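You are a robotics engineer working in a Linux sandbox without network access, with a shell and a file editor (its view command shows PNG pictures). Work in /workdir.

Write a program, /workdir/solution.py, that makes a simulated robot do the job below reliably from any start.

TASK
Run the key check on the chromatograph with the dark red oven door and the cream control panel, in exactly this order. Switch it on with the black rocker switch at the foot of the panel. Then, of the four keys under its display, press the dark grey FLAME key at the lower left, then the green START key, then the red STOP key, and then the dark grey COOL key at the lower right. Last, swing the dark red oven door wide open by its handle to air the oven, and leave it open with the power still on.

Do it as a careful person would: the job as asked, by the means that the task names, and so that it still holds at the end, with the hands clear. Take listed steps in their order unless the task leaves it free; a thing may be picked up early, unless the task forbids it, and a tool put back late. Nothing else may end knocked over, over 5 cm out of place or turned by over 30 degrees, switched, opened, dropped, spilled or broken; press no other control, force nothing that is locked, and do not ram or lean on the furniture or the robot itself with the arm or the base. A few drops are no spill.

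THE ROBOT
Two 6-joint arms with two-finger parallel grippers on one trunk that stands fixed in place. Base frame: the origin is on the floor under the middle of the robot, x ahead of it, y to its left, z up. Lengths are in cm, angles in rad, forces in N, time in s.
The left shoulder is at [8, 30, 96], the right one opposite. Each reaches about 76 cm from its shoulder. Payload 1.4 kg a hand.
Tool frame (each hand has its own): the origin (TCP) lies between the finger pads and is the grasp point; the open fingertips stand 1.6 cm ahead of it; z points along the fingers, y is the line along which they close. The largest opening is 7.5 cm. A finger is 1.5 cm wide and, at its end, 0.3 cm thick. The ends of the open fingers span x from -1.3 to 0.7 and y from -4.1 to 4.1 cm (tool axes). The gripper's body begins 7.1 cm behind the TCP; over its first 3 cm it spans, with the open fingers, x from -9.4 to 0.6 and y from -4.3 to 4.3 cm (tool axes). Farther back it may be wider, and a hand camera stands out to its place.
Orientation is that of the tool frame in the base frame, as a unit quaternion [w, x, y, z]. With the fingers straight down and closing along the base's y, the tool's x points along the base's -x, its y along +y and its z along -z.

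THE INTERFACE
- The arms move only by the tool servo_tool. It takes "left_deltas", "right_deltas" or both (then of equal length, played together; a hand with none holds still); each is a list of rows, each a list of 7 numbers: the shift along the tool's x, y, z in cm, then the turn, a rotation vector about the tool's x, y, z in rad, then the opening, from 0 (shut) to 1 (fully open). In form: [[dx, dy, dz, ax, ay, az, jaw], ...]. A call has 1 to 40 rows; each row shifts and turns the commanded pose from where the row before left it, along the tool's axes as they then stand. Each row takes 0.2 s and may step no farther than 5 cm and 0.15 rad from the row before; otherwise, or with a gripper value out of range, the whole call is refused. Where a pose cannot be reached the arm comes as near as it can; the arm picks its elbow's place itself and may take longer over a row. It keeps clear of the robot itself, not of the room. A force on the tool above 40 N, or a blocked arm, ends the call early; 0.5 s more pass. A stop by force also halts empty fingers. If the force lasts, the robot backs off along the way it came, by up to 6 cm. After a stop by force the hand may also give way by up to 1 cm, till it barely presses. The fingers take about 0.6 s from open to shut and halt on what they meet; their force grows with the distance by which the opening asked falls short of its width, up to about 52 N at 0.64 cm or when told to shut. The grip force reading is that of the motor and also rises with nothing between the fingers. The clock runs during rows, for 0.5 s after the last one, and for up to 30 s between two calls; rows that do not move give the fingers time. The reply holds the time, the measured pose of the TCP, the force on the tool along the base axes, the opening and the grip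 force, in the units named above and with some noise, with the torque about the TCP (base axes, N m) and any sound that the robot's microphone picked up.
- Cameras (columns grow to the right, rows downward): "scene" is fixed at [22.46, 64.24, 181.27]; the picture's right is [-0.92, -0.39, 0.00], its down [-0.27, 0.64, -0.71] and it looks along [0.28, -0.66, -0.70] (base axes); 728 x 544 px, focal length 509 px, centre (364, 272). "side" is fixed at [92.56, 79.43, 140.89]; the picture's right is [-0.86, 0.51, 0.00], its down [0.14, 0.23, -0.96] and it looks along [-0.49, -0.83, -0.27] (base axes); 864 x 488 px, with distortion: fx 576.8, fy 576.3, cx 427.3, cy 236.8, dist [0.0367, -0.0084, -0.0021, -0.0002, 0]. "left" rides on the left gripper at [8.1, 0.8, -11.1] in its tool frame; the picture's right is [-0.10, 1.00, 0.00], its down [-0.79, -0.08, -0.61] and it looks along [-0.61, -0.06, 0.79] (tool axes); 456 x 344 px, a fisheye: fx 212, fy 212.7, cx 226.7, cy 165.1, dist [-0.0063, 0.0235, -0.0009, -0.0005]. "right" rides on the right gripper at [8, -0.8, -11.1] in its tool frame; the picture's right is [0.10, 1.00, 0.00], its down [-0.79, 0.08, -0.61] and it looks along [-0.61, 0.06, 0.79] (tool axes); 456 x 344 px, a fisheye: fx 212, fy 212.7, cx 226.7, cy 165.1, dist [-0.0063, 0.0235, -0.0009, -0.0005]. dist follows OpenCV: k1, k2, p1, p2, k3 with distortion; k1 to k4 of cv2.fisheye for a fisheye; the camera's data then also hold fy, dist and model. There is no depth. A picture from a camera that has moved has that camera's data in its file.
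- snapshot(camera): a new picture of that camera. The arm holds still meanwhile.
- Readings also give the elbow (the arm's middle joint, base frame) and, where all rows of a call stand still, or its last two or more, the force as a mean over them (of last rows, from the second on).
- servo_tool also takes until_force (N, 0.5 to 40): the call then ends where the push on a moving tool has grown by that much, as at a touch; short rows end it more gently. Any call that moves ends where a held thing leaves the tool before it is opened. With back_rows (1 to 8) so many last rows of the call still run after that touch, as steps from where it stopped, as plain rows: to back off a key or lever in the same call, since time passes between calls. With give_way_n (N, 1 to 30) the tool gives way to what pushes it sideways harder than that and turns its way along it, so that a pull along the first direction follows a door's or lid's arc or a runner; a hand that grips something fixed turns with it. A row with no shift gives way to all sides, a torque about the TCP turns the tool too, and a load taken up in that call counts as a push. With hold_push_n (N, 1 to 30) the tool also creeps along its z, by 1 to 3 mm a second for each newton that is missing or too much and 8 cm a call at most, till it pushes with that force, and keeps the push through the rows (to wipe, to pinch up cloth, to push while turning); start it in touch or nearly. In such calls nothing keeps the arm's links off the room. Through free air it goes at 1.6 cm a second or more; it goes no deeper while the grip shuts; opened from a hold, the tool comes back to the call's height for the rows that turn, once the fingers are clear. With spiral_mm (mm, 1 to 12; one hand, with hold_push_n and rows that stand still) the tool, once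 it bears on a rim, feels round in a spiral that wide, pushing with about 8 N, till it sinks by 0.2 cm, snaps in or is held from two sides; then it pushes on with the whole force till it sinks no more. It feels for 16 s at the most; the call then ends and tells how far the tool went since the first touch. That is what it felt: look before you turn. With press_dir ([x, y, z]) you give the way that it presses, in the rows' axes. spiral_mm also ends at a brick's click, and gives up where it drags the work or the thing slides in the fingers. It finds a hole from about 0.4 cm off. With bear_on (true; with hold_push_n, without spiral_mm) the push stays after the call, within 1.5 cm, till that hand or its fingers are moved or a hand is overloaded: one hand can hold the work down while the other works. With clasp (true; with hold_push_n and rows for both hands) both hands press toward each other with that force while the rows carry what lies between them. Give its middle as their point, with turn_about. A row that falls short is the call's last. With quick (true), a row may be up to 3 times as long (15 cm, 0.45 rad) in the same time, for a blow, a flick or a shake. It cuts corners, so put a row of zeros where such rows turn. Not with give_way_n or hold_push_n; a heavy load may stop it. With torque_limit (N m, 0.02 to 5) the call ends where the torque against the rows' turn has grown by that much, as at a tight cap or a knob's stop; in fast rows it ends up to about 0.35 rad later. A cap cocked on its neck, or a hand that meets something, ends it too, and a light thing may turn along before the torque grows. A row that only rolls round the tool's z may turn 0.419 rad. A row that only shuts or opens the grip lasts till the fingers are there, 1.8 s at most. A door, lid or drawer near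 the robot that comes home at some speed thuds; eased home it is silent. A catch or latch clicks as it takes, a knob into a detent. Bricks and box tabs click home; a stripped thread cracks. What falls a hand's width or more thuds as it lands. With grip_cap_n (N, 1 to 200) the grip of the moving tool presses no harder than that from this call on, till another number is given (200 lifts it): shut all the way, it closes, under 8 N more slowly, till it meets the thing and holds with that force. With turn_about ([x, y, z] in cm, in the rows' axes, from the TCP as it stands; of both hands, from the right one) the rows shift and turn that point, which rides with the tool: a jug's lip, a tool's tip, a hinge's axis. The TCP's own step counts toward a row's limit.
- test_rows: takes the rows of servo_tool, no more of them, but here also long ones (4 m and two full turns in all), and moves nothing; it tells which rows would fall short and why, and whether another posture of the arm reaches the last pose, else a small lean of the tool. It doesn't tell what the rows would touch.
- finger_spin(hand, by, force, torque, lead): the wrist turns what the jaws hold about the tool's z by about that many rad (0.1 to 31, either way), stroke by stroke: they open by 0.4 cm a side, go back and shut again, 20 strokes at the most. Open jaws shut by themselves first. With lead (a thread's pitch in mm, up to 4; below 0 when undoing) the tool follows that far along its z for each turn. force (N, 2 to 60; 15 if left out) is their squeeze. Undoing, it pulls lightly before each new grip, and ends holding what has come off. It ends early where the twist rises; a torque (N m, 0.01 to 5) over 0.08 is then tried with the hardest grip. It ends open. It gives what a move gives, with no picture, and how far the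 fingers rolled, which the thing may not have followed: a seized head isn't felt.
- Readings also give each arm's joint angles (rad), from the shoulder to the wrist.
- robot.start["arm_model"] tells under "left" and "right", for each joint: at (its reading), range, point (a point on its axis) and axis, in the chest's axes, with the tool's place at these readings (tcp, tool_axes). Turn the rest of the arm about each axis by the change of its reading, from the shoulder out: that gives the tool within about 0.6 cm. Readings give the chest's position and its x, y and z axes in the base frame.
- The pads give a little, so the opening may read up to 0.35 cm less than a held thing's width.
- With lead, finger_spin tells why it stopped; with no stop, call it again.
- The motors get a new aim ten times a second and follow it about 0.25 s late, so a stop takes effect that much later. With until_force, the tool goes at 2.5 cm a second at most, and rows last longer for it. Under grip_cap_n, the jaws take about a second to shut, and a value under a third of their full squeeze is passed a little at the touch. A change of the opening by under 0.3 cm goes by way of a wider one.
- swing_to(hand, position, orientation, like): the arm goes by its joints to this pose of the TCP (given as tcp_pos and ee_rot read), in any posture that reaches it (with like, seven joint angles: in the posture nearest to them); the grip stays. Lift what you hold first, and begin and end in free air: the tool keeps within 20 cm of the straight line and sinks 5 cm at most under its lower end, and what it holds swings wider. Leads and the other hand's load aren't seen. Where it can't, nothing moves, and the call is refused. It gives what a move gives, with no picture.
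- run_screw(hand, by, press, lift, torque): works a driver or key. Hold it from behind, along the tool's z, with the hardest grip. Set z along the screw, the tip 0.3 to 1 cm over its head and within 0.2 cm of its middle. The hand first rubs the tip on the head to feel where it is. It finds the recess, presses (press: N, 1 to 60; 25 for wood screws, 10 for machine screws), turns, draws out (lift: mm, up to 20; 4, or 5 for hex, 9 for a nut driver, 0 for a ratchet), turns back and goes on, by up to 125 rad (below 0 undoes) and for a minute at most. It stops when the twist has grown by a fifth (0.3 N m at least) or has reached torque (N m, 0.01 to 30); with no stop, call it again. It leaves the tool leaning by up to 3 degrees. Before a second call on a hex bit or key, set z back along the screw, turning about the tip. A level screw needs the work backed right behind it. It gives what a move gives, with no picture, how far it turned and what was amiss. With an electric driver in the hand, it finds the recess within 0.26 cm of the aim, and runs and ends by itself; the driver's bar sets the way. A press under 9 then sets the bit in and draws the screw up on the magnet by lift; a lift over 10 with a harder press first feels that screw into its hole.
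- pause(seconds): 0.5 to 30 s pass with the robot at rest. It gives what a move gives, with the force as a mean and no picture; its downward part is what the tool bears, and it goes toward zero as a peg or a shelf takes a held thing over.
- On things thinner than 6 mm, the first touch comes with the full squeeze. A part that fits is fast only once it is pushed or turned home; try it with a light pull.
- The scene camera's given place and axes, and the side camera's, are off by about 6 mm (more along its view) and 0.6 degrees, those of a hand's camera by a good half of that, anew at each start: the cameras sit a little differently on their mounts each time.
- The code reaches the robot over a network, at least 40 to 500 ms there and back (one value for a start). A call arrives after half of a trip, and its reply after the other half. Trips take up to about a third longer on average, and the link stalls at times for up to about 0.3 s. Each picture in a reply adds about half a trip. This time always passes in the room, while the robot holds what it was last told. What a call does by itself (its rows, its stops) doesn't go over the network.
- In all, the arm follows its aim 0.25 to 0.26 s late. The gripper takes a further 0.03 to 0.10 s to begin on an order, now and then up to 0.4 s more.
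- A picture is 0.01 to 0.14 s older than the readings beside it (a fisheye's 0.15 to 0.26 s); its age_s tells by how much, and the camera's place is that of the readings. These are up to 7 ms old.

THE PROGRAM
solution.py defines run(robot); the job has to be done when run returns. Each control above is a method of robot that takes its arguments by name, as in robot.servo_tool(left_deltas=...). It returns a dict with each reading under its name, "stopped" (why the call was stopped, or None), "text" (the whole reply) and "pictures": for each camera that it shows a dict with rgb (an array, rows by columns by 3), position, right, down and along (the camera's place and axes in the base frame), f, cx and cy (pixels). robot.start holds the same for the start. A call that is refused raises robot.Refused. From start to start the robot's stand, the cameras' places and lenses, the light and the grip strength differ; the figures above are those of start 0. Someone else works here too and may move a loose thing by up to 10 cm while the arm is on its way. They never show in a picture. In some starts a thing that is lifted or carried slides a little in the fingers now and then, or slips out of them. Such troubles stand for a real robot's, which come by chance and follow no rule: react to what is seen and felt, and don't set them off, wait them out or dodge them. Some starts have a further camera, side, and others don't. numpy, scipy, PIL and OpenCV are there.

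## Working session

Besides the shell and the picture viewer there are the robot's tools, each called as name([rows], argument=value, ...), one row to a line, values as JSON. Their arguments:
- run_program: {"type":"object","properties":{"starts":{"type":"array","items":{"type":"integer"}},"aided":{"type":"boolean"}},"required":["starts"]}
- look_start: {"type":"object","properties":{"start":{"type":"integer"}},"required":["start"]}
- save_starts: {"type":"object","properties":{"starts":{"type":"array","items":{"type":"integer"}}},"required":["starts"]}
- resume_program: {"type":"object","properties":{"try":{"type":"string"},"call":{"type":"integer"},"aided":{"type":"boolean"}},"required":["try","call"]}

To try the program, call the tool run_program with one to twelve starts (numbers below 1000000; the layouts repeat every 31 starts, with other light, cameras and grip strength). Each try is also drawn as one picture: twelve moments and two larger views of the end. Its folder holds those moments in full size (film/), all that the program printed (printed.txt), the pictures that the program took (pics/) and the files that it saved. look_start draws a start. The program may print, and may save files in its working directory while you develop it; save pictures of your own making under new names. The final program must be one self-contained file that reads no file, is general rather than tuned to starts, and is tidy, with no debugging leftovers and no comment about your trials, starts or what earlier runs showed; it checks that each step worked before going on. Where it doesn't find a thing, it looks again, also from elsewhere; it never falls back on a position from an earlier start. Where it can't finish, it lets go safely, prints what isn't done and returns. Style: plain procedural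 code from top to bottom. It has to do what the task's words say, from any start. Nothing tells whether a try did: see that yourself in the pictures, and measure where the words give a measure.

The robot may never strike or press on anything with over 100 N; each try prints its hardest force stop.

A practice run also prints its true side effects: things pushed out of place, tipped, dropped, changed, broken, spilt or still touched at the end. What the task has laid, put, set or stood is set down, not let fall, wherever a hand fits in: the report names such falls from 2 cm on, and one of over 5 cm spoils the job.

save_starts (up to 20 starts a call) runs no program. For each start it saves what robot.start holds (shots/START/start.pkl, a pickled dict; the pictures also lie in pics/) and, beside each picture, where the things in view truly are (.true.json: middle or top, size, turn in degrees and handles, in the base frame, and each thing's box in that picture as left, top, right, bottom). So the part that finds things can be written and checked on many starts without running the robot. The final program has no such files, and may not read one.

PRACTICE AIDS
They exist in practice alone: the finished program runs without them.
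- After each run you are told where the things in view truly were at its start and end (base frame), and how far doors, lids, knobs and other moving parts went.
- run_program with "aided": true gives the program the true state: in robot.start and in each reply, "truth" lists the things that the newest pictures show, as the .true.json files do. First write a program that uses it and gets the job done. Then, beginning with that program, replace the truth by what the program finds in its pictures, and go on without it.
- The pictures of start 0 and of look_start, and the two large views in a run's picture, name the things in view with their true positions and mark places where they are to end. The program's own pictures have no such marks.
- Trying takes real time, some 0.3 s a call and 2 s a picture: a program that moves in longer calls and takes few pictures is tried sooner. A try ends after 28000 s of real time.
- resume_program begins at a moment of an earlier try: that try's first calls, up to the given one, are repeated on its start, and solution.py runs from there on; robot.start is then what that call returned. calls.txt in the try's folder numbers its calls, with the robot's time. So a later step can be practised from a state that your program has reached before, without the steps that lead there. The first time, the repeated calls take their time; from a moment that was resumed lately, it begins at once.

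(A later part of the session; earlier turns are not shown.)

run_program(starts=[3,7,10,14,30,8], aided=true)

```text
start 3: the program ran to its end; ended at 271 s after 127 calls; force stops 0; side effects: none; picture: runs/022_start3/film.png
truly, at the start (base frame, cm): flame chromatograph power switch middle [59.7, -21.6, 94.2], turned to -0.0 degrees (shut 0.0, open 20.0); flame chromatograph flame key middle [61.4, -20.2, 118.7], slid to -0.0 (shut 0.0, open 0.2); flame chromatograph start key middle [61.4, -20.2, 121.7], slid to -0.0 (shut 0.0, open 0.2); flame chromatograph stop key middle [58.2, -23.3, 121.7], slid to -0.0 (shut 0.0, open 0.2); flame chromatograph cool key middle [58.2, -23.3, 118.7], slid to -0.0 (shut 0.0, open 0.2); flame chromatograph oven door middle [80.6, -3.8, 110.6], turned to 0.0 degrees (shut 0.0, open 105.0); autosampler vial middle [59.9, -41.4, 89.7], turned -135.0 degrees; autosampler vial middle [59.7, -44.5, 89.7], turned -135.0 degrees; vial rack middle [62.9, -43.1, 88.5], turned -138.0 degrees; autosampler vial middle [64.5, -43.2, 89.7], turned -135.0 degrees; autosampler vial middle [62.7, -47.8, 89.7], turned -135.0 degrees; autosampler vial middle [64.3, -46.3, 89.7], turned -135.0 degrees; bench paper middle [64.8, -47.6, 87.5], its own corners [[62.6, -36.1, 87.5], [53.7, -44.2, 87.6], [67.1, -59.0, 87.5], [76.0, -51.0, 87.5]], 100% lying open; autosampler vial middle [67.6, -43.4, 89.7], turned -135.0 degrees; spares upper drawer middle [72.8, -31.9, 73.4], slid to 0.0 (shut 0.0, open 36.0)
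truly, at the end (base frame, cm): flame chromatograph power switch middle [59.7, -21.6, 94.4], turned to 20.0 degrees (shut 0.0, open 20.0); flame chromatograph flame key middle [61.4, -20.2, 118.7], slid to -0.0 (shut 0.0, open 0.2); flame chromatograph start key middle [61.4, -20.2, 121.7], slid to -0.0 (shut 0.0, open 0.2); flame chromatograph stop key middle [58.2, -23.3, 121.7], slid to -0.0 (shut 0.0, open 0.2); flame chromatograph cool key middle [58.2, -23.3, 118.7], slid to -0.0 (shut 0.0, open 0.2); flame chromatograph oven door middle [80.5, 27.3, 110.6], turned to 98.7 degrees (shut 0.0, open 105.0); autosampler vial middle [63.2, -38.5, 89.7], turned -135.0 degrees; autosampler vial middle [59.9, -41.4, 89.7], turned -135.0 degrees; autosampler vial middle [59.7, -44.5, 89.7], turned -135.0 degrees; vial rack middle [62.9, -43.1, 88.5], turned -138.0 degrees; autosampler vial middle [64.5, -43.2, 89.7], turned -135.0 degrees; autosampler vial middle [67.6, -43.4, 89.7], turned -135.0 degrees; autosampler vial middle [64.3, -46.3, 89.7], turned -135.0 degrees; autosampler vial middle [62.7, -47.8, 89.7], turned -135.0 degrees; bench paper middle [64.8, -47.6, 87.5], its own corners [[62.6, -36.1, 87.5], [53.7, -44.2, 87.6], [67.1, -59.0, 87.5], [76.0, -51.0, 87.5]], 100% lying open
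truly, parts that move: flame chromatograph power switch turns from 0 (shut) to 20 (open) degrees: -0 at the start, -0 to 20 on the way, 20 at the end; flame chromatograph flame key slides from 0 (shut) to 2 (open) mm: -0 at the start, -0 to 2 on the way, -0 at the end; flame chromatograph start key slides from 0 (shut) to 2 (open) mm: -0 at the start, -0 to 2 on the way, -0 at the end; flame chromatograph stop key slides from 0 (shut) to 2 (open) mm: -0 at the start, -0 to 2 on the way, -0 at the end; flame chromatograph cool key slides from 0 (shut) to 2 (open) mm: -0 at the start, -0 to 2 on the way, -0 at the end; flame chromatograph oven door turns from 0 (shut) to 105 (open) degrees: 0 at the start, 0 to 98.7 on the way, 98.7 at the end; spares upper drawer slides from 0 (shut) to 360 (open) mm: 0 at the start, 0 to 0 on the way, 0 at the end; spares lower drawer slides from 0 (shut) to 360 (open) mm: 0 at the start, 0 to 0 on the way, 0 at the end
Key check done: the power is on and the oven door stands open at about 97 degrees.
{'looks': 31, 'fail': 0, 'share': 0.91, 'clicks': [1, 1, 1, 1, 1], 'ups': [4, 3, 3, 3, 3, 3, 3], 'doors': [21, 'w99.0', 97], 'stops': 0, 'disp': ['0.00', '0.53', '0.50', '0.92', '0.48', '0.44']}

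start 7: the program ran to its end; ended at 218 s after 122 calls; force stops 0; side effects: none; picture: runs/022_start7/film.png
truly, at the start (base frame, cm): flame chromatograph power switch middle [59.7, -14.6, 94.2], turned to -0.0 degrees (shut 0.0, open 20.0); flame chromatograph flame key middle [61.4, -13.1, 118.7], slid to -0.0 (shut 0.0, open 0.2); flame chromatograph start key middle [61.4, -13.1, 121.7], slid to -0.0 (shut 0.0, open 0.2); flame chromatograph stop key middle [58.2, -16.2, 121.7], slid to -0.0 (shut 0.0, open 0.2); flame chromatograph cool key middle [58.2, -16.2, 118.7], slid to -0.0 (shut 0.0, open 0.2); flame chromatograph oven door middle [80.6, 3.3, 110.6], turned to 0.0 degrees (shut 0.0, open 105.0); autosampler vial middle [59.9, -34.3, 89.7], turned -135.0 degrees; vial rack middle [62.9, -36.1, 88.5], turned -138.0 degrees; autosampler vial middle [64.3, -39.2, 89.7], turned -135.0 degrees; bench paper middle [64.8, -40.5, 87.5], its own corners [[62.6, -29.1, 87.5], [53.7, -37.1, 87.6], [67.1, -52.0, 87.5], [76.0, -43.9, 87.5]], 100% lying open; mouse mat middle [35.1, -72.6, 87.6], turned -135.0 degrees
truly, at the end (base frame, cm): flame chromatograph power switch middle [59.7, -14.6, 94.4], turned to 20.0 degrees (shut 0.0, open 20.0); flame chromatograph flame key middle [61.4, -13.1, 118.7], slid to -0.0 (shut 0.0, open 0.2); flame chromatograph start key middle [61.4, -13.1, 121.7], slid to -0.0 (shut 0.0, open 0.2); flame chromatograph stop key middle [58.2, -16.2, 121.7], slid to -0.0 (shut 0.0, open 0.2); flame chromatograph cool key middle [58.2, -16.2, 118.7], slid to -0.0 (shut 0.0, open 0.2); flame chromatograph oven door middle [79.7, 33.5, 110.6], turned to 95.3 degrees (shut 0.0, open 105.0); autosampler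 vial middle [63.2, -31.4, 89.7], turned -135.0 degrees; autosampler vial middle [59.9, -34.3, 89.7], turned -135.0 degrees; autosampler vial middle [59.7, -37.5, 89.7], turned -135.0 degrees; vial rack middle [62.9, -36.1, 88.5], turned -138.0 degrees; autosampler vial middle [64.5, -36.1, 89.7], turned -135.0 degrees; autosampler vial middle [67.6, -36.3, 89.7], turned -135.0 degrees; autosampler vial middle [64.3, -39.2, 89.7], turned -135.0 degrees; autosampler vial middle [62.7, -40.7, 89.7], turned -135.0 degrees; bench paper middle [64.8, -40.5, 87.5], its own corners [[62.6, -29.1, 87.5], [53.7, -37.1, 87.6], [67.1, -52.0, 87.5], [76.0, -43.9, 87.5]], 100% lying open
truly, parts that move: flame chromatograph power switch turns from 0 (shut) to 20 (open) degrees: -0 at the start, -0 to 20 on the way, 20 at the end; flame chromatograph flame key slides from 0 (shut) to 2 (open) mm: -0 at the start, -0 to 2 on the way, -0 at the end; flame chromatograph start key slides from 0 (shut) to 2 (open) mm: -0 at the start, -0 to 2 on the way, -0 at the end; flame chromatograph stop key slides from 0 (shut) to 2 (open) mm: -0 at the start, -0 to 2 on the way, -0 at the end; flame chromatograph cool key slides from 0 (shut) to 2 (open) mm: -0 at the start, -0 to 2 on the way, -0 at the end; flame chromatograph oven door turns from 0 (shut) to 105 (open) degrees: 0 at the start, 0 to 95.3 on the way, 95.3 at the end; spares upper drawer slides from 0 (shut) to 360 (open) mm: 0 at the start, 0 to 0 on the way, 0 at the end; spares lower drawer slides from 0 (shut) to 360 (open) mm: 0 at the start, 0 to 0 on the way, 0 at the end
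Key check done: the power is on and the oven door stands open at about 94 degrees.
{'looks': 29, 'fail': 0, 'share': 0.88, 'clicks': [1, 1, 1, 1, 1], 'ups': [3, 3, 3, 3, 3, 2, 3], 'doors': [20, 'w96.5', 94], 'stops': 3, 'disp': ['0.00', '0.57', '0.59', '0.96', '0.49', '0.52']}

start 10: the program ran to its end; ended at 224 s after 123 calls; force stops 0; side effects: none; picture: runs/022_start10/film.png
truly, at the start (base frame, cm): flame chromatograph power switch middle [59.7, -14.6, 94.2], turned to -0.0 degrees (shut 0.0, open 20.0); flame chromatograph flame key middle [61.4, -13.1, 118.7], slid to -0.0 (shut 0.0, open 0.2); flame chromatograph start key middle [61.4, -13.1, 121.7], slid to -0.0 (shut 0.0, open 0.2); flame chromatograph stop key middle [58.2, -16.2, 121.7], slid to -0.0 (shut 0.0, open 0.2); flame chromatograph cool key middle [58.2, -16.2, 118.7], slid to -0.0 (shut 0.0, open 0.2); flame chromatograph oven door middle [80.6, 3.3, 110.6], turned to 0.0 degrees (shut 0.0, open 105.0); autosampler vial middle [59.7, -37.5, 89.7], turned -135.0 degrees; vial rack middle [62.9, -36.1, 88.5], turned -138.0 degrees; autosampler vial middle [62.7, -40.7, 89.7], turned -135.0 degrees; bench paper middle [64.8, -40.5, 87.5], its own corners [[62.6, -29.1, 87.5], [53.7, -37.1, 87.6], [67.1, -52.0, 87.5], [76.0, -43.9, 87.5]], 100% lying open; mouse mat middle [35.1, -72.6, 87.6], turned -135.0 degrees; spares upper drawer middle [72.8, -24.8, 73.4], slid to 0.0 (shut 0.0, open 36.0)
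truly, at the end (base frame, cm): flame chromatograph power switch middle [59.7, -14.6, 94.4], turned to 20.0 degrees (shut 0.0, open 20.0); flame chromatograph flame key middle [61.4, -13.1, 118.7], slid to -0.0 (shut 0.0, open 0.2); flame chromatograph start key middle [61.4, -13.1, 121.7], slid to -0.0 (shut 0.0, open 0.2); flame chromatograph stop key middle [58.2, -16.2, 121.7], slid to -0.0 (shut 0.0, open 0.2); flame chromatograph cool key middle [58.2, -16.2, 118.7], slid to -0.0 (shut 0.0, open 0.2); flame chromatograph oven door middle [79.6, 33.5, 110.6], turned to 95.2 degrees (shut 0.0, open 105.0); autosampler vial middle [63.2, -31.4, 89.7], turned -135.0 degrees; autosampler vial middle [59.9, -34.3, 89.7], turned -135.0 degrees; autosampler vial middle [59.7, -37.5, 89.7], turned -135.0 degrees; vial rack middle [62.9, -36.1, 88.5], turned -138.0 degrees; autosampler vial middle [64.5, -36.1, 89.7], turned -135.0 degrees; autosampler vial middle [67.6, -36.3, 89.7], turned -135.0 degrees; autosampler vial middle [64.3, -39.2, 89.7], turned -135.0 degrees; autosampler vial middle [62.7, -40.7, 89.7], turned -135.0 degrees; bench paper middle [64.8, -40.5, 87.5], its own corners [[62.6, -29.1, 87.5], [53.7, -37.1, 87.6], [67.1, -52.0, 87.5], [76.0, -43.9, 87.5]], 100% lying open
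truly, parts that move: flame chromatograph power switch turns from 0 (shut) to 20 (open) degrees: -0 at the start, -0 to 20 on the way, 20 at the end; flame chromatograph flame key slides from 0 (shut) to 2 (open) mm: -0 at the start, -0 to 2 on the way, -0 at the end; flame chromatograph start key slides from 0 (shut) to 2 (open) mm: -0 at the start, -0 to 2 on the way, -0 at the end; flame chromatograph stop key slides from 0 (shut) to 2 (open) mm: -0 at the start, -0 to 2 on the way, -0 at the end; flame chromatograph cool key slides from 0 (shut) to 2 (open) mm: -0 at the start, -0 to 2 on the way, -0 at the end; flame chromatograph oven door turns from 0 (shut) to 105 (open) degrees: 0 at the start, 0 to 95.2 on the way, 95.2 at the end; spares upper drawer slides from 0 (shut) to 360 (open) mm: 0 at the start, 0 to 0 on the way, 0 at the end; spares lower drawer slides from 0 (shut) to 360 (open) mm: 0 at the start, 0 to 0 on the way, 0 at the end
Key check done: the power is on and the oven door stands open at about 94 degrees.
{'looks': 30, 'fail': 0, 'share': 0.75, 'clicks': [1, 1, 1, 1, 1], 'ups': [3, 3, 3, 3, 3, 3, 3], 'doors': [18, 'w95.0', 94], 'stops': 2, 'disp': ['0.00', '0.56', '0.58', '0.96', '0.53', '0.54']}

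start 14: the program ran to its end; ended at 243 s after 123 calls; force stops 0; side effects: none; picture: runs/022_start14/film.png
truly, at the start (base frame, cm): flame chromatograph power switch middle [63.2, -18.1, 94.2], turned to -0.0 degrees (shut 0.0, open 20.0); flame chromatograph flame key middle [64.9, -16.7, 118.7], slid to -0.0 (shut 0.0, open 0.2); flame chromatograph start key middle [64.9, -16.7, 121.7], slid to -0.0 (shut 0.0, open 0.2); flame chromatograph stop key middle [61.8, -19.8, 121.7], slid to -0.0 (shut 0.0, open 0.2); flame chromatograph cool key middle [61.8, -19.8, 118.7], slid to -0.0 (shut 0.0, open 0.2); flame chromatograph oven door middle [84.1, -0.3, 110.6], turned to 0.0 degrees (shut 0.0, open 105.0); autosampler vial middle [63.3, -41.0, 89.7], turned -135.0 degrees; vial rack middle [66.5, -39.6, 88.5], turned -138.0 degrees; autosampler vial middle [68.0, -39.7, 89.7], turned -135.0 degrees; autosampler vial middle [66.2, -44.3, 89.7], turned -135.0 degrees; autosampler vial middle [67.9, -42.8, 89.7], turned -135.0 degrees; bench paper middle [68.4, -44.1, 87.5], its own corners [[66.1, -32.6, 87.5], [57.2, -40.6, 87.6], [70.6, -55.5, 87.5], [79.5, -47.5, 87.5]], 100% lying open; autosampler vial middle [71.1, -39.8, 89.7], turned -135.0 degrees; spares upper drawer middle [76.3, -28.4, 73.4], slid to 0.0 (shut 0.0, open 36.0)
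truly, at the end (base frame, cm): flame chromatograph power switch middle [63.2, -18.1, 94.4], turned to 20.0 degrees (shut 0.0, open 20.0); flame chromatograph flame key middle [64.9, -16.7, 118.7], slid to -0.0 (shut 0.0, open 0.2); flame chromatograph start key middle [64.9, -16.7, 121.7], slid to -0.0 (shut 0.0, open 0.2); flame chromatograph stop key middle [61.8, -19.8, 121.7], slid to -0.0 (shut 0.0, open 0.2); flame chromatograph cool key middle [61.8, -19.8, 118.7], slid to -0.0 (shut 0.0, open 0.2); flame chromatograph oven door middle [82.8, 29.6, 110.6], turned to 93.7 degrees (shut 0.0, open 105.0); autosampler vial middle [66.7, -34.9, 89.7], turned -135.0 degrees; autosampler vial middle [63.4, -37.9, 89.7], turned -135.0 degrees; autosampler vial middle [63.3, -41.0, 89.7], turned -135.0 degrees; vial rack middle [66.5, -39.6, 88.5], turned -138.0 degrees; autosampler vial middle [68.0, -39.7, 89.7], turned -135.0 degrees; autosampler vial middle [71.1, -39.8, 89.7], turned -135.0 degrees; autosampler vial middle [67.9, -42.8, 89.7], turned -135.0 degrees; autosampler vial middle [66.2, -44.3, 89.7], turned -135.0 degrees; bench paper middle [68.4, -44.1, 87.5], its own corners [[66.1, -32.6, 87.5], [57.2, -40.6, 87.6], [70.6, -55.5, 87.5], [79.5, -47.5, 87.5]], 100% lying open
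truly, parts that move: flame chromatograph power switch turns from 0 (shut) to 20 (open) degrees: -0 at the start, -0 to 20 on the way, 20 at the end; flame chromatograph flame key slides from 0 (shut) to 2 (open) mm: -0 at the start, -0 to 2 on the way, -0 at the end; flame chromatograph start key slides from 0 (shut) to 2 (open) mm: -0 at the start, -0 to 2 on the way, -0 at the end; flame chromatograph stop key slides from 0 (shut) to 2 (open) mm: -0 at the start, -0 to 2 on the way, -0 at the end; flame chromatograph cool key slides from 0 (shut) to 2 (open) mm: -0 at the start, -0 to 2 on the way, -0 at the end; flame chromatograph oven door turns from 0 (shut) to 105 (open) degrees: 0 at the start, 0 to 93.7 on the way, 93.7 at the end; spares upper drawer slides from 0 (shut) to 360 (open) mm: 0 at the start, 0 to 0 on the way, 0 at the end; spares lower drawer slides from 0 (shut) to 360 (open) mm: 0 at the start, 0 to 0 on the way, 0 at the end
Key check done: the power is on and the oven door stands open at about 93 degrees.
{'looks': 29, 'fail': 0, 'share': 0.75, 'clicks': [1, 1, 1, 1, 1], 'ups': [3, 3, 3, 3, 3, 2, 3], 'doors': [20, 'w94.5', 93], 'stops': 0, 'disp': ['0.00', '0.55', '0.56', '0.96', '0.50', '0.43']}

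start 30: the program ran to its end; ended at 253 s after 135 calls; force stops 0; side effects: none; picture: runs/022_start30/film.png
truly, at the start (base frame, cm): flame chromatograph power switch middle [66.8, -21.6, 94.2], turned to -0.0 degrees (shut 0.0, open 20.0); flame chromatograph flame key middle [68.4, -20.2, 118.7], slid to -0.0 (shut 0.0, open 0.2); flame chromatograph start key middle [68.4, -20.2, 121.7], slid to -0.0 (shut 0.0, open 0.2); flame chromatograph stop key middle [65.3, -23.3, 121.7], slid to -0.0 (shut 0.0, open 0.2); flame chromatograph cool key middle [65.3, -23.3, 118.7], slid to -0.0 (shut 0.0, open 0.2); flame chromatograph oven door middle [87.6, -3.8, 110.6], turned to 0.0 degrees (shut 0.0, open 105.0); autosampler vial middle [67.0, -41.4, 89.7], turned -135.0 degrees; autosampler vial middle [66.8, -44.5, 89.7], turned -135.0 degrees; vial rack middle [70.0, -43.1, 88.5], turned -138.0 degrees; autosampler vial middle [71.6, -43.2, 89.7], turned -135.0 degrees; autosampler vial middle [69.8, -47.8, 89.7], turned -135.0 degrees; autosampler vial middle [71.4, -46.3, 89.7], turned -135.0 degrees; bench paper middle [71.9, -47.6, 87.5], its own corners [[69.7, -36.1, 87.5], [60.8, -44.2, 87.6], [74.1, -59.0, 87.5], [83.1, -51.0, 87.5]], 100% lying open; autosampler vial middle [74.7, -43.4, 89.7], turned -135.0 degrees; spares upper drawer middle [79.8, -31.9, 73.4], slid to 0.0 (shut 0.0, open 36.0)
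truly, at the end (base frame, cm): flame chromatograph power switch middle [66.8, -21.6, 94.4], turned to 20.0 degrees (shut 0.0, open 20.0); flame chromatograph flame key middle [68.4, -20.2, 118.7], slid to -0.0 (shut 0.0, open 0.2); flame chromatograph start key middle [68.4, -20.2, 121.7], slid to -0.0 (shut 0.0, open 0.2); flame chromatograph stop key middle [65.3, -23.3, 121.7], slid to -0.0 (shut 0.0, open 0.2); flame chromatograph cool key middle [65.3, -23.3, 118.7], slid to -0.0 (shut 0.0, open 0.2); flame chromatograph oven door middle [85.1, 24.7, 110.6], turned to 88.7 degrees (shut 0.0, open 105.0); autosampler vial middle [70.2, -38.5, 89.7], turned -135.0 degrees; autosampler vial middle [67.0, -41.4, 89.7], turned -135.0 degrees; autosampler vial middle [66.8, -44.5, 89.7], turned -135.0 degrees; vial rack middle [70.0, -43.1, 88.5], turned -138.0 degrees; autosampler vial middle [71.6, -43.2, 89.7], turned -135.0 degrees; autosampler vial middle [74.7, -43.4, 89.7], turned -135.0 degrees; autosampler vial middle [71.4, -46.3, 89.7], turned -135.0 degrees; autosampler vial middle [69.8, -47.8, 89.7], turned -135.0 degrees; bench paper middle [71.9, -47.6, 87.5], its own corners [[69.7, -36.1, 87.5], [60.8, -44.2, 87.6], [74.1, -59.0, 87.5], [83.1, -51.0, 87.5]], 100% lying open
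truly, parts that move: flame chromatograph power switch turns from 0 (shut) to 20 (open) degrees: -0 at the start, -0 to 20 on the way, 20 at the end; flame chromatograph flame key slides from 0 (shut) to 2 (open) mm: -0 at the start, -0 to 2 on the way, -0 at the end; flame chromatograph start key slides from 0 (shut) to 2 (open) mm: -0 at the start, -0 to 2 on the way, -0 at the end; flame chromatograph stop key slides from 0 (shut) to 2 (open) mm: -0 at the start, -0 to 2 on the way, -0 at the end; flame chromatograph cool key slides from 0 (shut) to 2 (open) mm: -0 at the start, -0 to 2 on the way, -0 at the end; flame chromatograph oven door turns from 0 (shut) to 105 (open) degrees: 0 at the start, 0 to 88.7 on the way, 88.7 at the end; spares upper drawer slides from 0 (shut) to 360 (open) mm: 0 at the start, 0 to 0 on the way, 0 at the end; spares lower drawer slides from 0 (shut) to 360 (open) mm: 0 at the start, 0 to 0 on the way, 0 at the end
Key check done: the power is on and the oven door stands open at about 88 degrees.
{'looks': 34, 'fail': 0, 'share': 0.89, 'clicks': [1, 1, 1, 1, 1], 'ups': [5, 4, 4, 4, 4, 2, 2], 'doors': [20, 'w89.0', 88], 'stops': 0, 'disp': ['0.00', '0.47', '0.52', '0.97', '0.54', '0.50']}

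start 8: the program ran to its end; ended at 250 s after 128 calls; force stops 0; side effects: none; picture: runs/022_start8/film.png
truly, at the start (base frame, cm): flame chromatograph power switch middle [66.8, -21.6, 94.2], turned to -0.0 degrees (shut 0.0, open 20.0); flame chromatograph flame key middle [68.4, -20.2, 118.7], slid to -0.0 (shut 0.0, open 0.2); flame chromatograph start key middle [68.4, -20.2, 121.7], slid to -0.0 (shut 0.0, open 0.2); flame chromatograph stop key middle [65.3, -23.3, 121.7], slid to -0.0 (shut 0.0, open 0.2); flame chromatograph cool key middle [65.3, -23.3, 118.7], slid to -0.0 (shut 0.0, open 0.2); flame chromatograph oven door middle [87.6, -3.8, 110.6], turned to 0.0 degrees (shut 0.0, open 105.0); autosampler vial middle [67.0, -41.4, 89.7], turned -135.0 degrees; autosampler vial middle [66.8, -44.5, 89.7], turned -135.0 degrees; vial rack middle [70.0, -43.1, 88.5], turned -138.0 degrees; autosampler vial middle [71.6, -43.2, 89.7], turned -135.0 degrees; autosampler vial middle [71.4, -46.3, 89.7], turned -135.0 degrees; bench paper middle [71.9, -47.6, 87.5], its own corners [[69.7, -36.1, 87.5], [60.8, -44.2, 87.6], [74.1, -59.0, 87.5], [83.1, -51.0, 87.5]], 100% lying open; spares upper drawer middle [79.8, -31.9, 73.4], slid to 0.0 (shut 0.0, open 36.0)
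truly, at the end (base frame, cm): flame chromatograph power switch middle [66.8, -21.6, 94.4], turned to 20.0 degrees (shut 0.0, open 20.0); flame chromatograph flame key middle [68.4, -20.2, 118.7], slid to -0.0 (shut 0.0, open 0.2); flame chromatograph start key middle [68.4, -20.2, 121.7], slid to -0.0 (shut 0.0, open 0.2); flame chromatograph stop key middle [65.3, -23.3, 121.7], slid to -0.0 (shut 0.0, open 0.2); flame chromatograph cool key middle [65.3, -23.3, 118.7], slid to -0.0 (shut 0.0, open 0.2); flame chromatograph oven door middle [85.3, 25.0, 110.6], turned to 89.7 degrees (shut 0.0, open 105.0); autosampler vial middle [67.0, -41.4, 89.7], turned -135.0 degrees; autosampler vial middle [70.2, -38.5, 89.7], turned -135.0 degrees; autosampler vial middle [66.8, -44.5, 89.7], turned -135.0 degrees; vial rack middle [70.0, -43.1, 88.5], turned -138.0 degrees; autosampler vial middle [71.6, -43.2, 89.7], turned -135.0 degrees; autosampler vial middle [71.4, -46.3, 89.7], turned -135.0 degrees; autosampler vial middle [74.7, -43.4, 89.7], turned -135.0 degrees; autosampler vial middle [69.8, -47.8, 89.7], turned -135.0 degrees; bench paper middle [71.9, -47.6, 87.5], its own corners [[69.7, -36.1, 87.5], [60.8, -44.2, 87.6], [74.1, -59.0, 87.5], [83.1, -51.0, 87.5]], 100% lying open
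truly, parts that move: flame chromatograph power switch turns from 0 (shut) to 20 (open) degrees: -0 at the start, -0 to 20 on the way, 20 at the end; flame chromatograph flame key slides from 0 (shut) to 2 (open) mm: -0 at the start, -0 to 2 on the way, -0 at the end; flame chromatograph start key slides from 0 (shut) to 2 (open) mm: -0 at the start, -0 to 2 on the way, -0 at the end; flame chromatograph stop key slides from 0 (shut) to 2 (open) mm: -0 at the start, -0 to 2 on the way, -0 at the end; flame chromatograph cool key slides from 0 (shut) to 2 (open) mm: -0 at the start, -0 to 2 on the way, -0 at the end; flame chromatograph oven door turns from 0 (shut) to 105 (open) degrees: 0 at the start, 0 to 89.7 on the way, 89.7 at the end; spares upper drawer slides from 0 (shut) to 360 (open) mm: 0 at the start, 0 to 0 on the way, 0 at the end; spares lower drawer slides from 0 (shut) to 360 (open) mm: 0 at the start, 0 to 0 on the way, 0 at the end
Key check done: the power is on and the oven door stands open at about 89 degrees.
{'looks': 31, 'fail': 0, 'share': 0.84, 'clicks': [1, 1, 1, 1, 1], 'ups': [5, 4, 2, 2, 5, 2, 2], 'doors': [19, 'w90.5', 89], 'stops': 0, 'disp': ['0.00', '0.41', '0.51', '0.92', '0.47', '0.41']}
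```

```bash
cd /workdir; for d in runs/022_*; do echo == $d; grep " l " $d/log.txt | tail -5 | cut -c1-300 | sed 's/powe=20//; s/approached as far as the arm can//; s/stops so far.*//'; grep " r .*out of reach" $d/log.txt | cut -c1-330; done
```

```text
== runs/022_start10
208 l play [-52.96 -18.16  37.48] ang 93.3 F [16.  0.  5.] w 0.87 el 0.77   oven=94.3
210 l play [-53.49 -18.15  37.4 ] ang 94.1 F [10.  0.  4.] w 0.87 el 0.64   oven=95
212 l play STOP [-53.57 -18.09  37.55]  F [-5.  0. -1.] w 1.79 el 0.63   oven=94.4 left hand out of reach, : row 1 (row 1: the arm can't take that pose from this posture; short by 0.0 cm and 0.087 rad)
216 l play STOP [-50.48 -20.7   50.83]  F [-12.  -4.   5.] w 1.79 el 1.01   oven=95.2 left hand out of reach, : row 18 (row 18: joint 4 at its end (1 is at the shoulder); short by 0.7 cm and 0.0 rad)
216 l back [-50.48 -20.7   50.83]  F [-12.  -4.   5.] w 1.79 el 1.01   oven=95.2 left hand out of reach, : row 18 (row 18: joint 4 at its end (1 is at the shoulder); short by 0.7 cm and 0.0 rad)
== runs/022_start14
221 l play [-50.4  -18.69  37.35] ang 89.6 F [12.  1.  3.] w 0.87 el 1.01   oven=89.6
223 l play [-52.44 -18.75  37.1 ] ang 92.6 F [13. -0.  4.] w 0.87 el 0.75   oven=92.5
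225 l play [-53.11 -18.73  36.99] ang 93.6 F [11.  0.  2.] w 0.87 el 0.62   oven=93.2
227 l play [-53.28 -18.16  37.05]  F [9. 1. 2.] w 1.77 el 0.60   oven=93
232 l back [-48.83 -20.5   53.27]  F [-6. -2.  1.] w 1.77 el 1.36   oven=93.7
== runs/022_start3
248 l play [-52.78 -18.45  36.79] ang 93.3 F [10. -0.  2.] w 0.88 el 1.14   oven=92.9
251 l play [-55.62 -18.5   36.33] ang 97.6 F [11. -0.  3.] w 0.88 el 0.79   oven=97.1
253 l play [-56.41 -18.48  36.12] ang 98.8 F [11. -0.  1.] w 0.88 el 0.66   oven=98.2
255 l play [-56.53 -18.4   36.19]  F [10.  0.  3.] w 1.78 el 0.62   oven=97.9
260 l back [-53.55 -20.36  52.79]  F [-6. -1.  1.] w 1.78 el 1.24   oven=98.7
== runs/022_start30
234 l play [-45.77 -17.87  37.76] ang 82.6 F [8. 1. 3.] w 0.88 el 1.06   oven=82.8
236 l play [-48.13 -17.71  37.78] ang 86.1 F [7. 2. 2.] w 0.88 el 0.81   oven=86.2
238 l play [-49.13 -17.64  37.74] ang 87.5 F [5. 1. 1.] w 0.88 el 0.66   oven=87.5
240 l play [-49.86 -17.82  37.99]  F [ 0.  1. -0.] w 1.78 el 0.65   oven=88.3
245 l back [-43.9  -20.63  53.6 ]  F [-6. -1. -2.] w 1.78 el 1.63   oven=88.7
== runs/022_start7
203 l play [-53.75 -16.32  36.89] ang 94.6 F [15.  4.  2.] w 0.88 el 0.78   oven=94.5
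204 l play [-54.52 -16.27  36.72] ang 95.8 F [1. 2. 0.] w 0.88 el 0.62   oven=95.1
206 l play [-54.83 -17.21  36.95]  F [1. 2. 0.] w 1.78 el 0.62   oven=94.8
210 l play STOP [-52.69 -20.48  49.31]  F [-13.  -5.   6.] w 1.78 el 0.93   oven=95.3 left hand out of reach, : row 16 (row 16: joint 4 at its end (1 is at the shoulder); short by 1.1 cm and 0.017 rad)
210 l back [-52.69 -20.48  49.31]  F [-13.  -5.   6.] w 1.78 el 0.93   oven=95.3 left hand out of reach, : row 16 (row 16: joint 4 at its end (1 is at the shoulder); short by 1.1 cm and 0.017 rad)
144 r play STOP [-12.71 -18.23  14.88]  F [ 1. -0. -0.] w 1.78 el 1.01  powe=20 oven=20 right hand out of reach, approached as far as the arm can: row 1 (row 1: the arm can't take that pose from this posture; short by 0.0 cm and 0.07 rad)
147 r play STOP [-10.91 -18.35  23.92]  F [ 2.  2. -5.] w 1.78 el 0.47  powe=20 oven=21.6 right hand out of reach, approached as far as the arm can: row 12 (row 12: joint 5 at its end (1 is at the shoulder); short by 0.4 cm and 0.0 rad)
147 r back [-10.91 -18.35  23.92]  F [ 2.  2. -5.] w 1.78 el 0.47  powe=20 oven=21.6 right hand out of reach, approached as far as the arm can: row 12 (row 12: joint 5 at its end (1 is at the shoulder); short by 0.4 cm and 0.0 rad)
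== runs/022_start8
227 l play [-46.25 -19.5   37.43] ang 83.3 F [13. -2.  5.] w 0.87 el 1.09   oven=83.2
230 l play [-48.95 -19.5   37.45] ang 87.3 F [10. -0.  4.] w 0.87 el 0.82   oven=87.3
232 l play [-49.99 -19.51  37.35] ang 88.9 F [16. -1.  6.] w 0.87 el 0.66   oven=88.8
234 l play [-50.47 -19.16  37.65]  F [ 3. -0.  2.] w 1.77 el 0.65   oven=89.3
239 l back [-45.   -20.57  53.46]  F [-3. -1. -1.] w 1.77 el 1.61   oven=89.7
```

```bash
cd /workdir; wc -l dev/final.py; cat dev/final.py | sed -n 1,330p
```

```text
779 dev/final.py
"""Key check on the chromatograph: power on, FLAME, START, STOP, COOL, oven door wide open.

A fixed camera gives the instrument's place. Every touch is then aimed with the hand's own camera,
by fitting a drawing of the instrument's front to the picture. The right hand works the controls
and pulls the door ajar; the left hand, which reaches the rest of the arc, swings it wide.
Lengths are in cm. A pose is a pair (rotation matrix, position).
"""
import cv2
import numpy as np
from scipy.optimize import minimize
from scipy.spatial.transform import Rotation, Slerp

# ---------------------------------------------------------------- the instrument's front
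# Front frame: origin on the panel amid the four keys, x to the right, y up, z out of it.

CREAM, RED, GREY, BLACK = (176, 173, 143), (76, 41, 39), (70, 72, 74), (14, 10, 8)
KEYS = {"FLAME": (-2.2, -1.5, 0.5), "START": (-2.2, 1.5, 0.5),
        "STOP": (2.2, 1.5, 0.5), "COOL": (2.2, -1.5, 0.5)}
ROCKER_ON = (0.0, -25.1, 0.95)
HANDLE = np.array([-9.55, -18.4, 2.55])
HINGE = np.array([-47.8, -18.4, -0.2])
DOOR_CORNERS = [(x, y, z) for x in (-47.65, -6.8) for y in (-29.6, 9.8) for z in (0, -3.2)]

# A patch is (left, right, bottom, top, height, colour, its sides that show as sharp edges).
DOOR = [(-47.65, -6.8, -29.6, 9.8, 0, RED, "t"),
        (-47.65, -6.95, -2.0, 3.53, 0, CREAM, "rbt")]
DOOR += [(-43.7, -15.8, y - 0.33, y + 0.33, 0.4, CREAM, sides)
         for y, sides in zip(-21.86 - 1.15 * np.arange(5), ("lrt", "lr", "lr", "lr", "lrb"))]
PANEL = [(-6.5, 6.3, -29.6, 13.95, -0.4, CREAM, "lbt"),
         (-5.78, 5.78, 3.56, 10.43, -0.15, BLACK, "lrbt"),
         (-4.23, 4.23, -22.8, -20.0, 0, (215, 216, 200), "lrbt"),
         (-1.06, 1.06, -27.46, -24.33, 0.25, (32, 31, 28), "lrbt")]
PANEL += [(x - 1.67, x + 1.67, y - 0.78, y + 0.78, 0.41, colour, "lrbt")
          for (x, y, _), colour in zip(KEYS.values(), (GREY, (60, 120, 80), (135, 60, 58), GREY))]
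PANEL += [(x - 1.01, x + 1.01, y - 0.8, y + 0.8, -0.1, (135, 140, 150), "lrbt")
          for x in (-2.4, 0, 2.4) for y in (-6, -8, -10, -12)]
FRONT = [(-48.2, 6.4, -31.2, 15.5, 0, (58, 68, 62), "")] + DOOR + PANEL

# Door angles in degrees: where the left hand takes over, the least that counts as wide open,
# and the most that it is pulled to, short of its stop.
AJAR, WIDE, FULL = 21, 82, 100

# ---------------------------------------------------------------- the gripper (tool frame)

TIP = np.array([0.05, 0, 1.6])
GRIP = np.array([0, 0, 0.6])
# Outline of a finger's end as the hand's camera sees it, with y counted from the pad.
FINGER = np.array([(-3.2, 0.08, -1.5), (-1.5, -0.03, 0.3), (-0.5, 0, 1.56), (0.5, 0.02, 1.56),
                   (0.6, 0.27, 1.46), (0.6, 0.51, 0), (0.6, 0.85, -1.5), (0.6, 1.52, -3)])
# How far from square to the door (degrees) the fingers can hold its handle and still clear its edge.
EDGEWISE = 103

UP = np.array([0.0, 0.0, 1.0])


class GiveUp(Exception):
    """A step cannot be finished."""


# ---------------------------------------------------------------- geometry

def turn(vector):
    return Rotation.from_rotvec(vector).as_matrix()


def turn_vector(matrix):
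    return Rotation.from_matrix(matrix).as_rotvec()


def place(pose, points):
    return np.asarray(points, float) @ pose[0].T + pose[1]


def chain(a, b):
    return a[0] @ b[0], a[0] @ b[1] + a[1]


def inverse(pose):
    return pose[0].T, -pose[0].T @ pose[1]


def heading_of(direction):
    return np.arctan2(direction[1], direction[0])


def upright(heading, position):
    """Pose of a front that one faces when looking along this heading."""
    c, s = np.cos(heading), np.sin(heading)
    return np.array([[s, 0, -c], [-c, 0, -s], [0, 1, 0]]), np.asarray(position, float)


def swung(angle):
    """Pose of the door in the front frame when it is open by this many degrees."""
    rotation = turn([0, -np.radians(angle), 0])
    return rotation, HINGE - rotation @ HINGE


def facing(front, slant, dip=0):
    """Tool axes that point at the front, slant degrees left of square and dip degrees down."""
    return turn(UP * (heading_of(-front[0][:, 2]) + np.radians(slant))) @ turn([0, np.radians(90 + dip), 0])


def posed(axes, nose, point):
    """The pose with these axes that puts the nose, a point of the tool, at a point."""
    return axes, point - axes @ nose


# ---------------------------------------------------------------- pictures

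def camera_pose(pic):
    axes = np.array([pic["right"], pic["down"], pic["along"]], float).T
    return Rotation.from_matrix(axes).as_matrix(), np.array(pic["position"], float)


def pixels(pic, points):
    """Where points, given in the camera's frame, lie in its picture."""
    x, y, z = np.moveaxis(points, -1, 0)
    k = pic.get("dist")
    if pic.get("model") == "fisheye":
        r = np.hypot(x, y) + 1e-9
        t = np.arctan2(r, z)
        scale = t * np.polyval([k[3], k[2], k[1], k[0], 1], np.minimum(t * t, 3)) / r
        a, b = x * scale, y * scale
    else:
        a, b = x / np.maximum(z, 0.1), y / np.maximum(z, 0.1)
        if k is not None:
            r2 = np.minimum(a * a + b * b, 2)
            scale = np.polyval([k[4], k[1], k[0], 1], r2)
            a, b = (a * scale + 2 * k[2] * a * b + k[3] * (r2 + 2 * a * a),
                    b * scale + 2 * k[3] * a * b + k[2] * (r2 + 2 * b * b))
    return np.stack([pic["f"] * a + pic["cx"], pic.get("fy", pic["f"]) * b + pic["cy"]], -1) - 0.5


def sample(image, at):
    flat = np.clip(at, -1e4, 1e4).astype(np.float32).reshape(at.shape[0], -1, 2)
    return cv2.remap(image, flat, None, cv2.INTER_LINEAR).reshape(at.shape[:-1] + image.shape[2:])


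def prepared(pic):
    """The picture with a smoothed copy and a mask of the pixels that can be used."""
    height, width = pic["rgb"].shape[:2]
    usable = np.zeros((height, width), np.float32)
    usable[2:-2, 2:-2] = 1
    if pic.get("model") == "fisheye":
        rows, columns = np.mgrid[:height, :width]
        usable[np.hypot(columns - pic["cx"], rows - pic["cy"]) > 1.05 * pic["f"]] = 0
    smooth = cv2.GaussianBlur(pic["rgb"].astype(np.float32), (0, 0), 0.7)
    return dict(pic, smooth=smooth, usable=usable)


def snapshot(robot, camera):
    return prepared(robot.snapshot(camera=camera)["pictures"][camera])


def silhouette(pic, points):
    """Mask of the convex body with these corners, given in the camera's frame."""
    hull = cv2.convexHull(np.clip(pixels(pic, points), -1e4, 1e4).round().astype(np.int32))
    return cv2.fillConvexPoly(np.zeros(pic["usable"].shape, np.uint8), hull, 1)


def mesh(left, right, bottom, top, step):
    x, y = np.meshgrid(np.arange(left + step / 2, right, step), np.arange(bottom + step / 2, top, step))
    return np.dstack([x, y, np.zeros(x.shape)])


def flattened(pic, pose, points):
    """Colours at points of a thing that has this pose in the camera's frame, and which are seen."""
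    at = pixels(pic, place(pose, points))
    return sample(pic["smooth"], at), sample(pic["usable"], at) > 0.99


# ---------------------------------------------------------------- fitting the drawing

def paint(patches, points):
    colours = np.full(points.shape[:-1] + (3,), 25, np.float32)
    x, y = points[..., 0], points[..., 1]
    for left, right, bottom, top, _, colour, _ in patches:
        colours[(x >= left) & (x < right) & (y >= bottom) & (y < top)] = colour
    return colours


def outline(patches):
    """Points on the patches' edges, their outward directions, spacing and the colour step across them."""
    points, outward, spacing = [], [], []
    for left, right, bottom, top, height, _, sides in patches:
        for side in sides:
            a, b, direction = {"l": ((left, bottom), (left, top), (-1, 0, 0)),
                               "r": ((right, bottom), (right, top), (1, 0, 0)),
                               "b": ((left, bottom), (right, bottom), (0, -1, 0)),
                               "t": ((left, top), (right, top), (0, 1, 0))}[side]
            length = np.linalg.norm(np.subtract(a, b))
            count = max(1, round(length / (0.6 if length < 12 else 1.3)))
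            points += [(*p, height) for p in np.linspace(a, b, count + 2)[1:-1]]
            outward += [direction] * count
            spacing += [length / count] * count
    points, outward = np.array(points), np.array(outward, float)
    step = paint(patches, points + 0.1 * outward) - paint(patches, points - 0.1 * outward)
    return points, outward, np.array(spacing), step


PANEL_EDGES, DOOR_EDGES = outline(PANEL), outline(DOOR)


def find_edges(pic, edges, pose, reach):
    """Seek each edge point within reach pixels.

    Gives the points found, their pixels, the edges' normals there, the pixels of edge that each
    stands for, and the pixels of edge that ought to be in view.
    """
    points, outward, spacing, step = edges
    points = points.copy()
    points[((inverse(pose)[1] - points) * outward).sum(1) > 0, 2] = 0  # a raised part shows its foot
    at = pixels(pic, place(pose, points))
    along = pixels(pic, place(pose, points + 0.1 * np.cross(outward, UP))) - at
    length = 10 * np.linalg.norm(along, axis=1) * spacing
    along /= np.linalg.norm(along, axis=1, keepdims=True) + 1e-9
    across = along[:, ::-1] * [1, -1]
    spread = ((pixels(pic, place(pose, points + 0.1 * outward)) - at) * across).sum(1)
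    across *= np.sign(spread)[:, None]
    offsets = np.arange(-reach - 1, reach + 1.1, 0.5)
    lines = at[:, None] + offsets[:, None] * across[:, None]
    strips = lines[:, :, None] + np.array([-1, 0, 1])[:, None] * along[:, None, None]
    seen = (sample(pic["usable"], strips).min((1, 2)) > 0.99) & (abs(spread) > 0.1)
    profile = sample(pic["smooth"], strips).mean(2)
    size = np.linalg.norm(step, axis=1, keepdims=True) + 1e-6
    slope = ((profile[:, 2:] - profile[:, :-2]) * (step / size)[:, None]).sum(2)
    before, mid, after, offsets = slope[:, :-2], slope[:, 1:-1], slope[:, 2:], offsets[2:-2]
    peak = (mid >= before) & (mid > after) & (mid > 2 + 0.03 * size)
    merit = peak * np.minimum(mid, 0.4 * size + 0.05 * mid) * np.exp(-0.5 * (offsets / reach) ** 2)
    best = np.arange(len(at)), merit.argmax(1)
    shift = offsets[best[1]] + (0.25 * (before - after) / np.minimum(before - 2 * mid + after, -1e-6))[best]
    found = seen & peak[best]
    return points[found], (at + shift[:, None] * across)[found], across[found], length[found], length[seen].sum()


def fit_edges(pic, pose, angle, reaches):
    """Refine the front's pose in the camera's frame and the door's angle, unless that is 0 (shut).

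    Gives both, with the share and the pixels of edge that fit.
    """
    ajar = angle > 0
    stiffness = np.array([2, 2, 2, 2, 2, 2, 1])
    for reach in reaches:
        panel = find_edges(pic, PANEL_EDGES, pose, reach)
        door = find_edges(pic, DOOR_EDGES, chain(pose, swung(angle)), reach)
        at, across, length = (np.concatenate([panel[k], door[k]]) for k in (1, 2, 3))
        if len(at) < 30:
            return dict(pose=pose, angle=angle, share=0.0, length=0.0)
        middle = np.average(np.vstack([panel[0], door[0]]), axis=0, weights=length)

        def moved(x):
            rotation = turn(x[:3] / 20) @ pose[0]
            return rotation, place(pose, middle) + x[3:6] - rotation @ middle

        def misses(x):
            points = np.vstack([panel[0], place(swung(angle + ajar * x[6]), door[0])])
            return ((pixels(pic, place(moved(x), points)) - at) * across).sum(1)

        x = np.zeros(7)
        jacobian = np.array([misses(1e-3 * unit) - misses(x) for unit in np.eye(7)]).T / 1e-3
        for _ in range(6):
            miss = misses(x)
            weighted = jacobian.T * length / (1 + (3 * miss / reach) ** 2)
            x -= np.linalg.solve(weighted @ jacobian + np.diag(stiffness), weighted @ miss + stiffness * x)
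        fitting = length[abs(misses(x)) < 1.2].sum()
        pose, angle = moved(x), max(angle + ajar * x[6], 0)
    return dict(pose=pose, angle=angle, share=fitting / (panel[4] + door[4]), length=fitting)


def best_of(fits):
    return max(fits, key=lambda fit: fit["share"] * fit["length"])


def slopes(colours):
    """Colour slopes, levelled so that light and glare matter little."""
    image = cv2.GaussianBlur(np.log(colours + 25), (0, 0), 1.2)
    slope = np.dstack([cv2.Sobel(image, -1, 1, 0), cv2.Sobel(image, -1, 0, 1)])
    return slope / np.sqrt((slope ** 2).sum(2, keepdims=True) + 0.5)


def slide_over(pic, patches, pose, reach):
    """Guesses at a pose, best first: the drawing is slid in its plane, at a few turns and distances."""
    step, box = 0.25, np.array([-32, 8, -32, 15])
    drawing = slopes(paint(patches, mesh(*(box + reach * np.array([-1, 1, -1, 1])), step)))
    drawing = cv2.GaussianBlur(drawing, (0, 0), 1.0)
    foot = inverse(pose)[1] * [1, 1, 0]
    guesses = []
    for roll in np.radians([-5, 0, 5]):
        for depth in (-3, -1.5, 0, 1.5, 3):
            trial = chain(pose, (turn(UP * roll), foot - turn(UP * roll) @ foot + UP * depth))
            colours, seen = flattened(pic, trial, mesh(*box, step))
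            seen = cv2.erode(seen.astype(np.float32), np.ones((7, 7)))
            image = slopes(colours) * seen[..., None]
            score = sum(cv2.matchTemplate(drawing[..., k], image[..., k], cv2.TM_CCORR) for k in range(6))
            energy = cv2.matchTemplate((drawing ** 2).sum(2), seen, cv2.TM_CCORR)
            score /= np.sqrt((abs(energy) + 1) * ((image ** 2).sum() + 1))
            _, best, _, at = cv2.minMaxLoc(score)
            guesses.append((best, (trial[0], place(trial, [*(reach - step * np.array(at)), 0]))))
    return [guess for _, guess in sorted(guesses, key=lambda g: -g[0])]


def fit_near(pic, guess, angle, search):
    """The best fit near a guess at the front's pose and the door's angle; None if it is poor."""
    best = fit_edges(pic, guess, angle, (6, 4, 3, 2, 2))
    if search or best["share"] < 0.75:
        starts = slide_over(pic, PANEL if angle else FRONT, guess, 8)[:5]
        best = best_of([best] + [fit_edges(pic, start, angle, (8, 6, 4, 3, 2, 2)) for start in starts])
        if angle:
            best = best_of([best] + [fit_edges(pic, best["pose"], max(angle + change, 0.1), (4, 3, 2, 2))
                                     for change in range(-15, 16, 3)])
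    off = np.linalg.norm(turn_vector(best["pose"][0] @ guess[0].T))
    return best if best["share"] > 0.6 and best["length"] > 250 and off < 0.25 else None


def find_front(pic):
    """The front's pose in the base frame from one picture, with no prior guess; None if not seen."""
    camera = camera_pose(pic)
    to_camera = inverse(camera)
    step, box = 1.5, (-51, 9, -33, 15)
    drawing = cv2.resize(paint(FRONT, mesh(*box, step / 3)), None, fx=1 / 3, fy=1 / 3, interpolation=cv2.INTER_AREA)
    soft = dict(pic, smooth=cv2.GaussianBlur(pic["smooth"], (0, 0), pic["f"] / 260))
    guesses = []
    for heading in heading_of(camera[0][:, 2]) + np.radians(np.arange(-80, 81, 10)):
        for distance in 33 * 1.08 ** np.arange(25):
            plane = upright(heading, place(camera, [0, 0, distance]))
            colours, _ = flattened(soft, chain(to_camera, plane), mesh(-105, 105, -75, 75, step))
            _, best, _, at = cv2.minMaxLoc(cv2.matchTemplate(colours + 1, drawing, cv2.TM_CCOEFF_NORMED))
            origin = place(plane, [at[0] * step - 105 - box[0], at[1] * step - 75 - box[2], 0])
            guesses.append((best, np.r_[30 * heading, origin]))
    wanted = drawing - drawing.mean((0, 1))
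```

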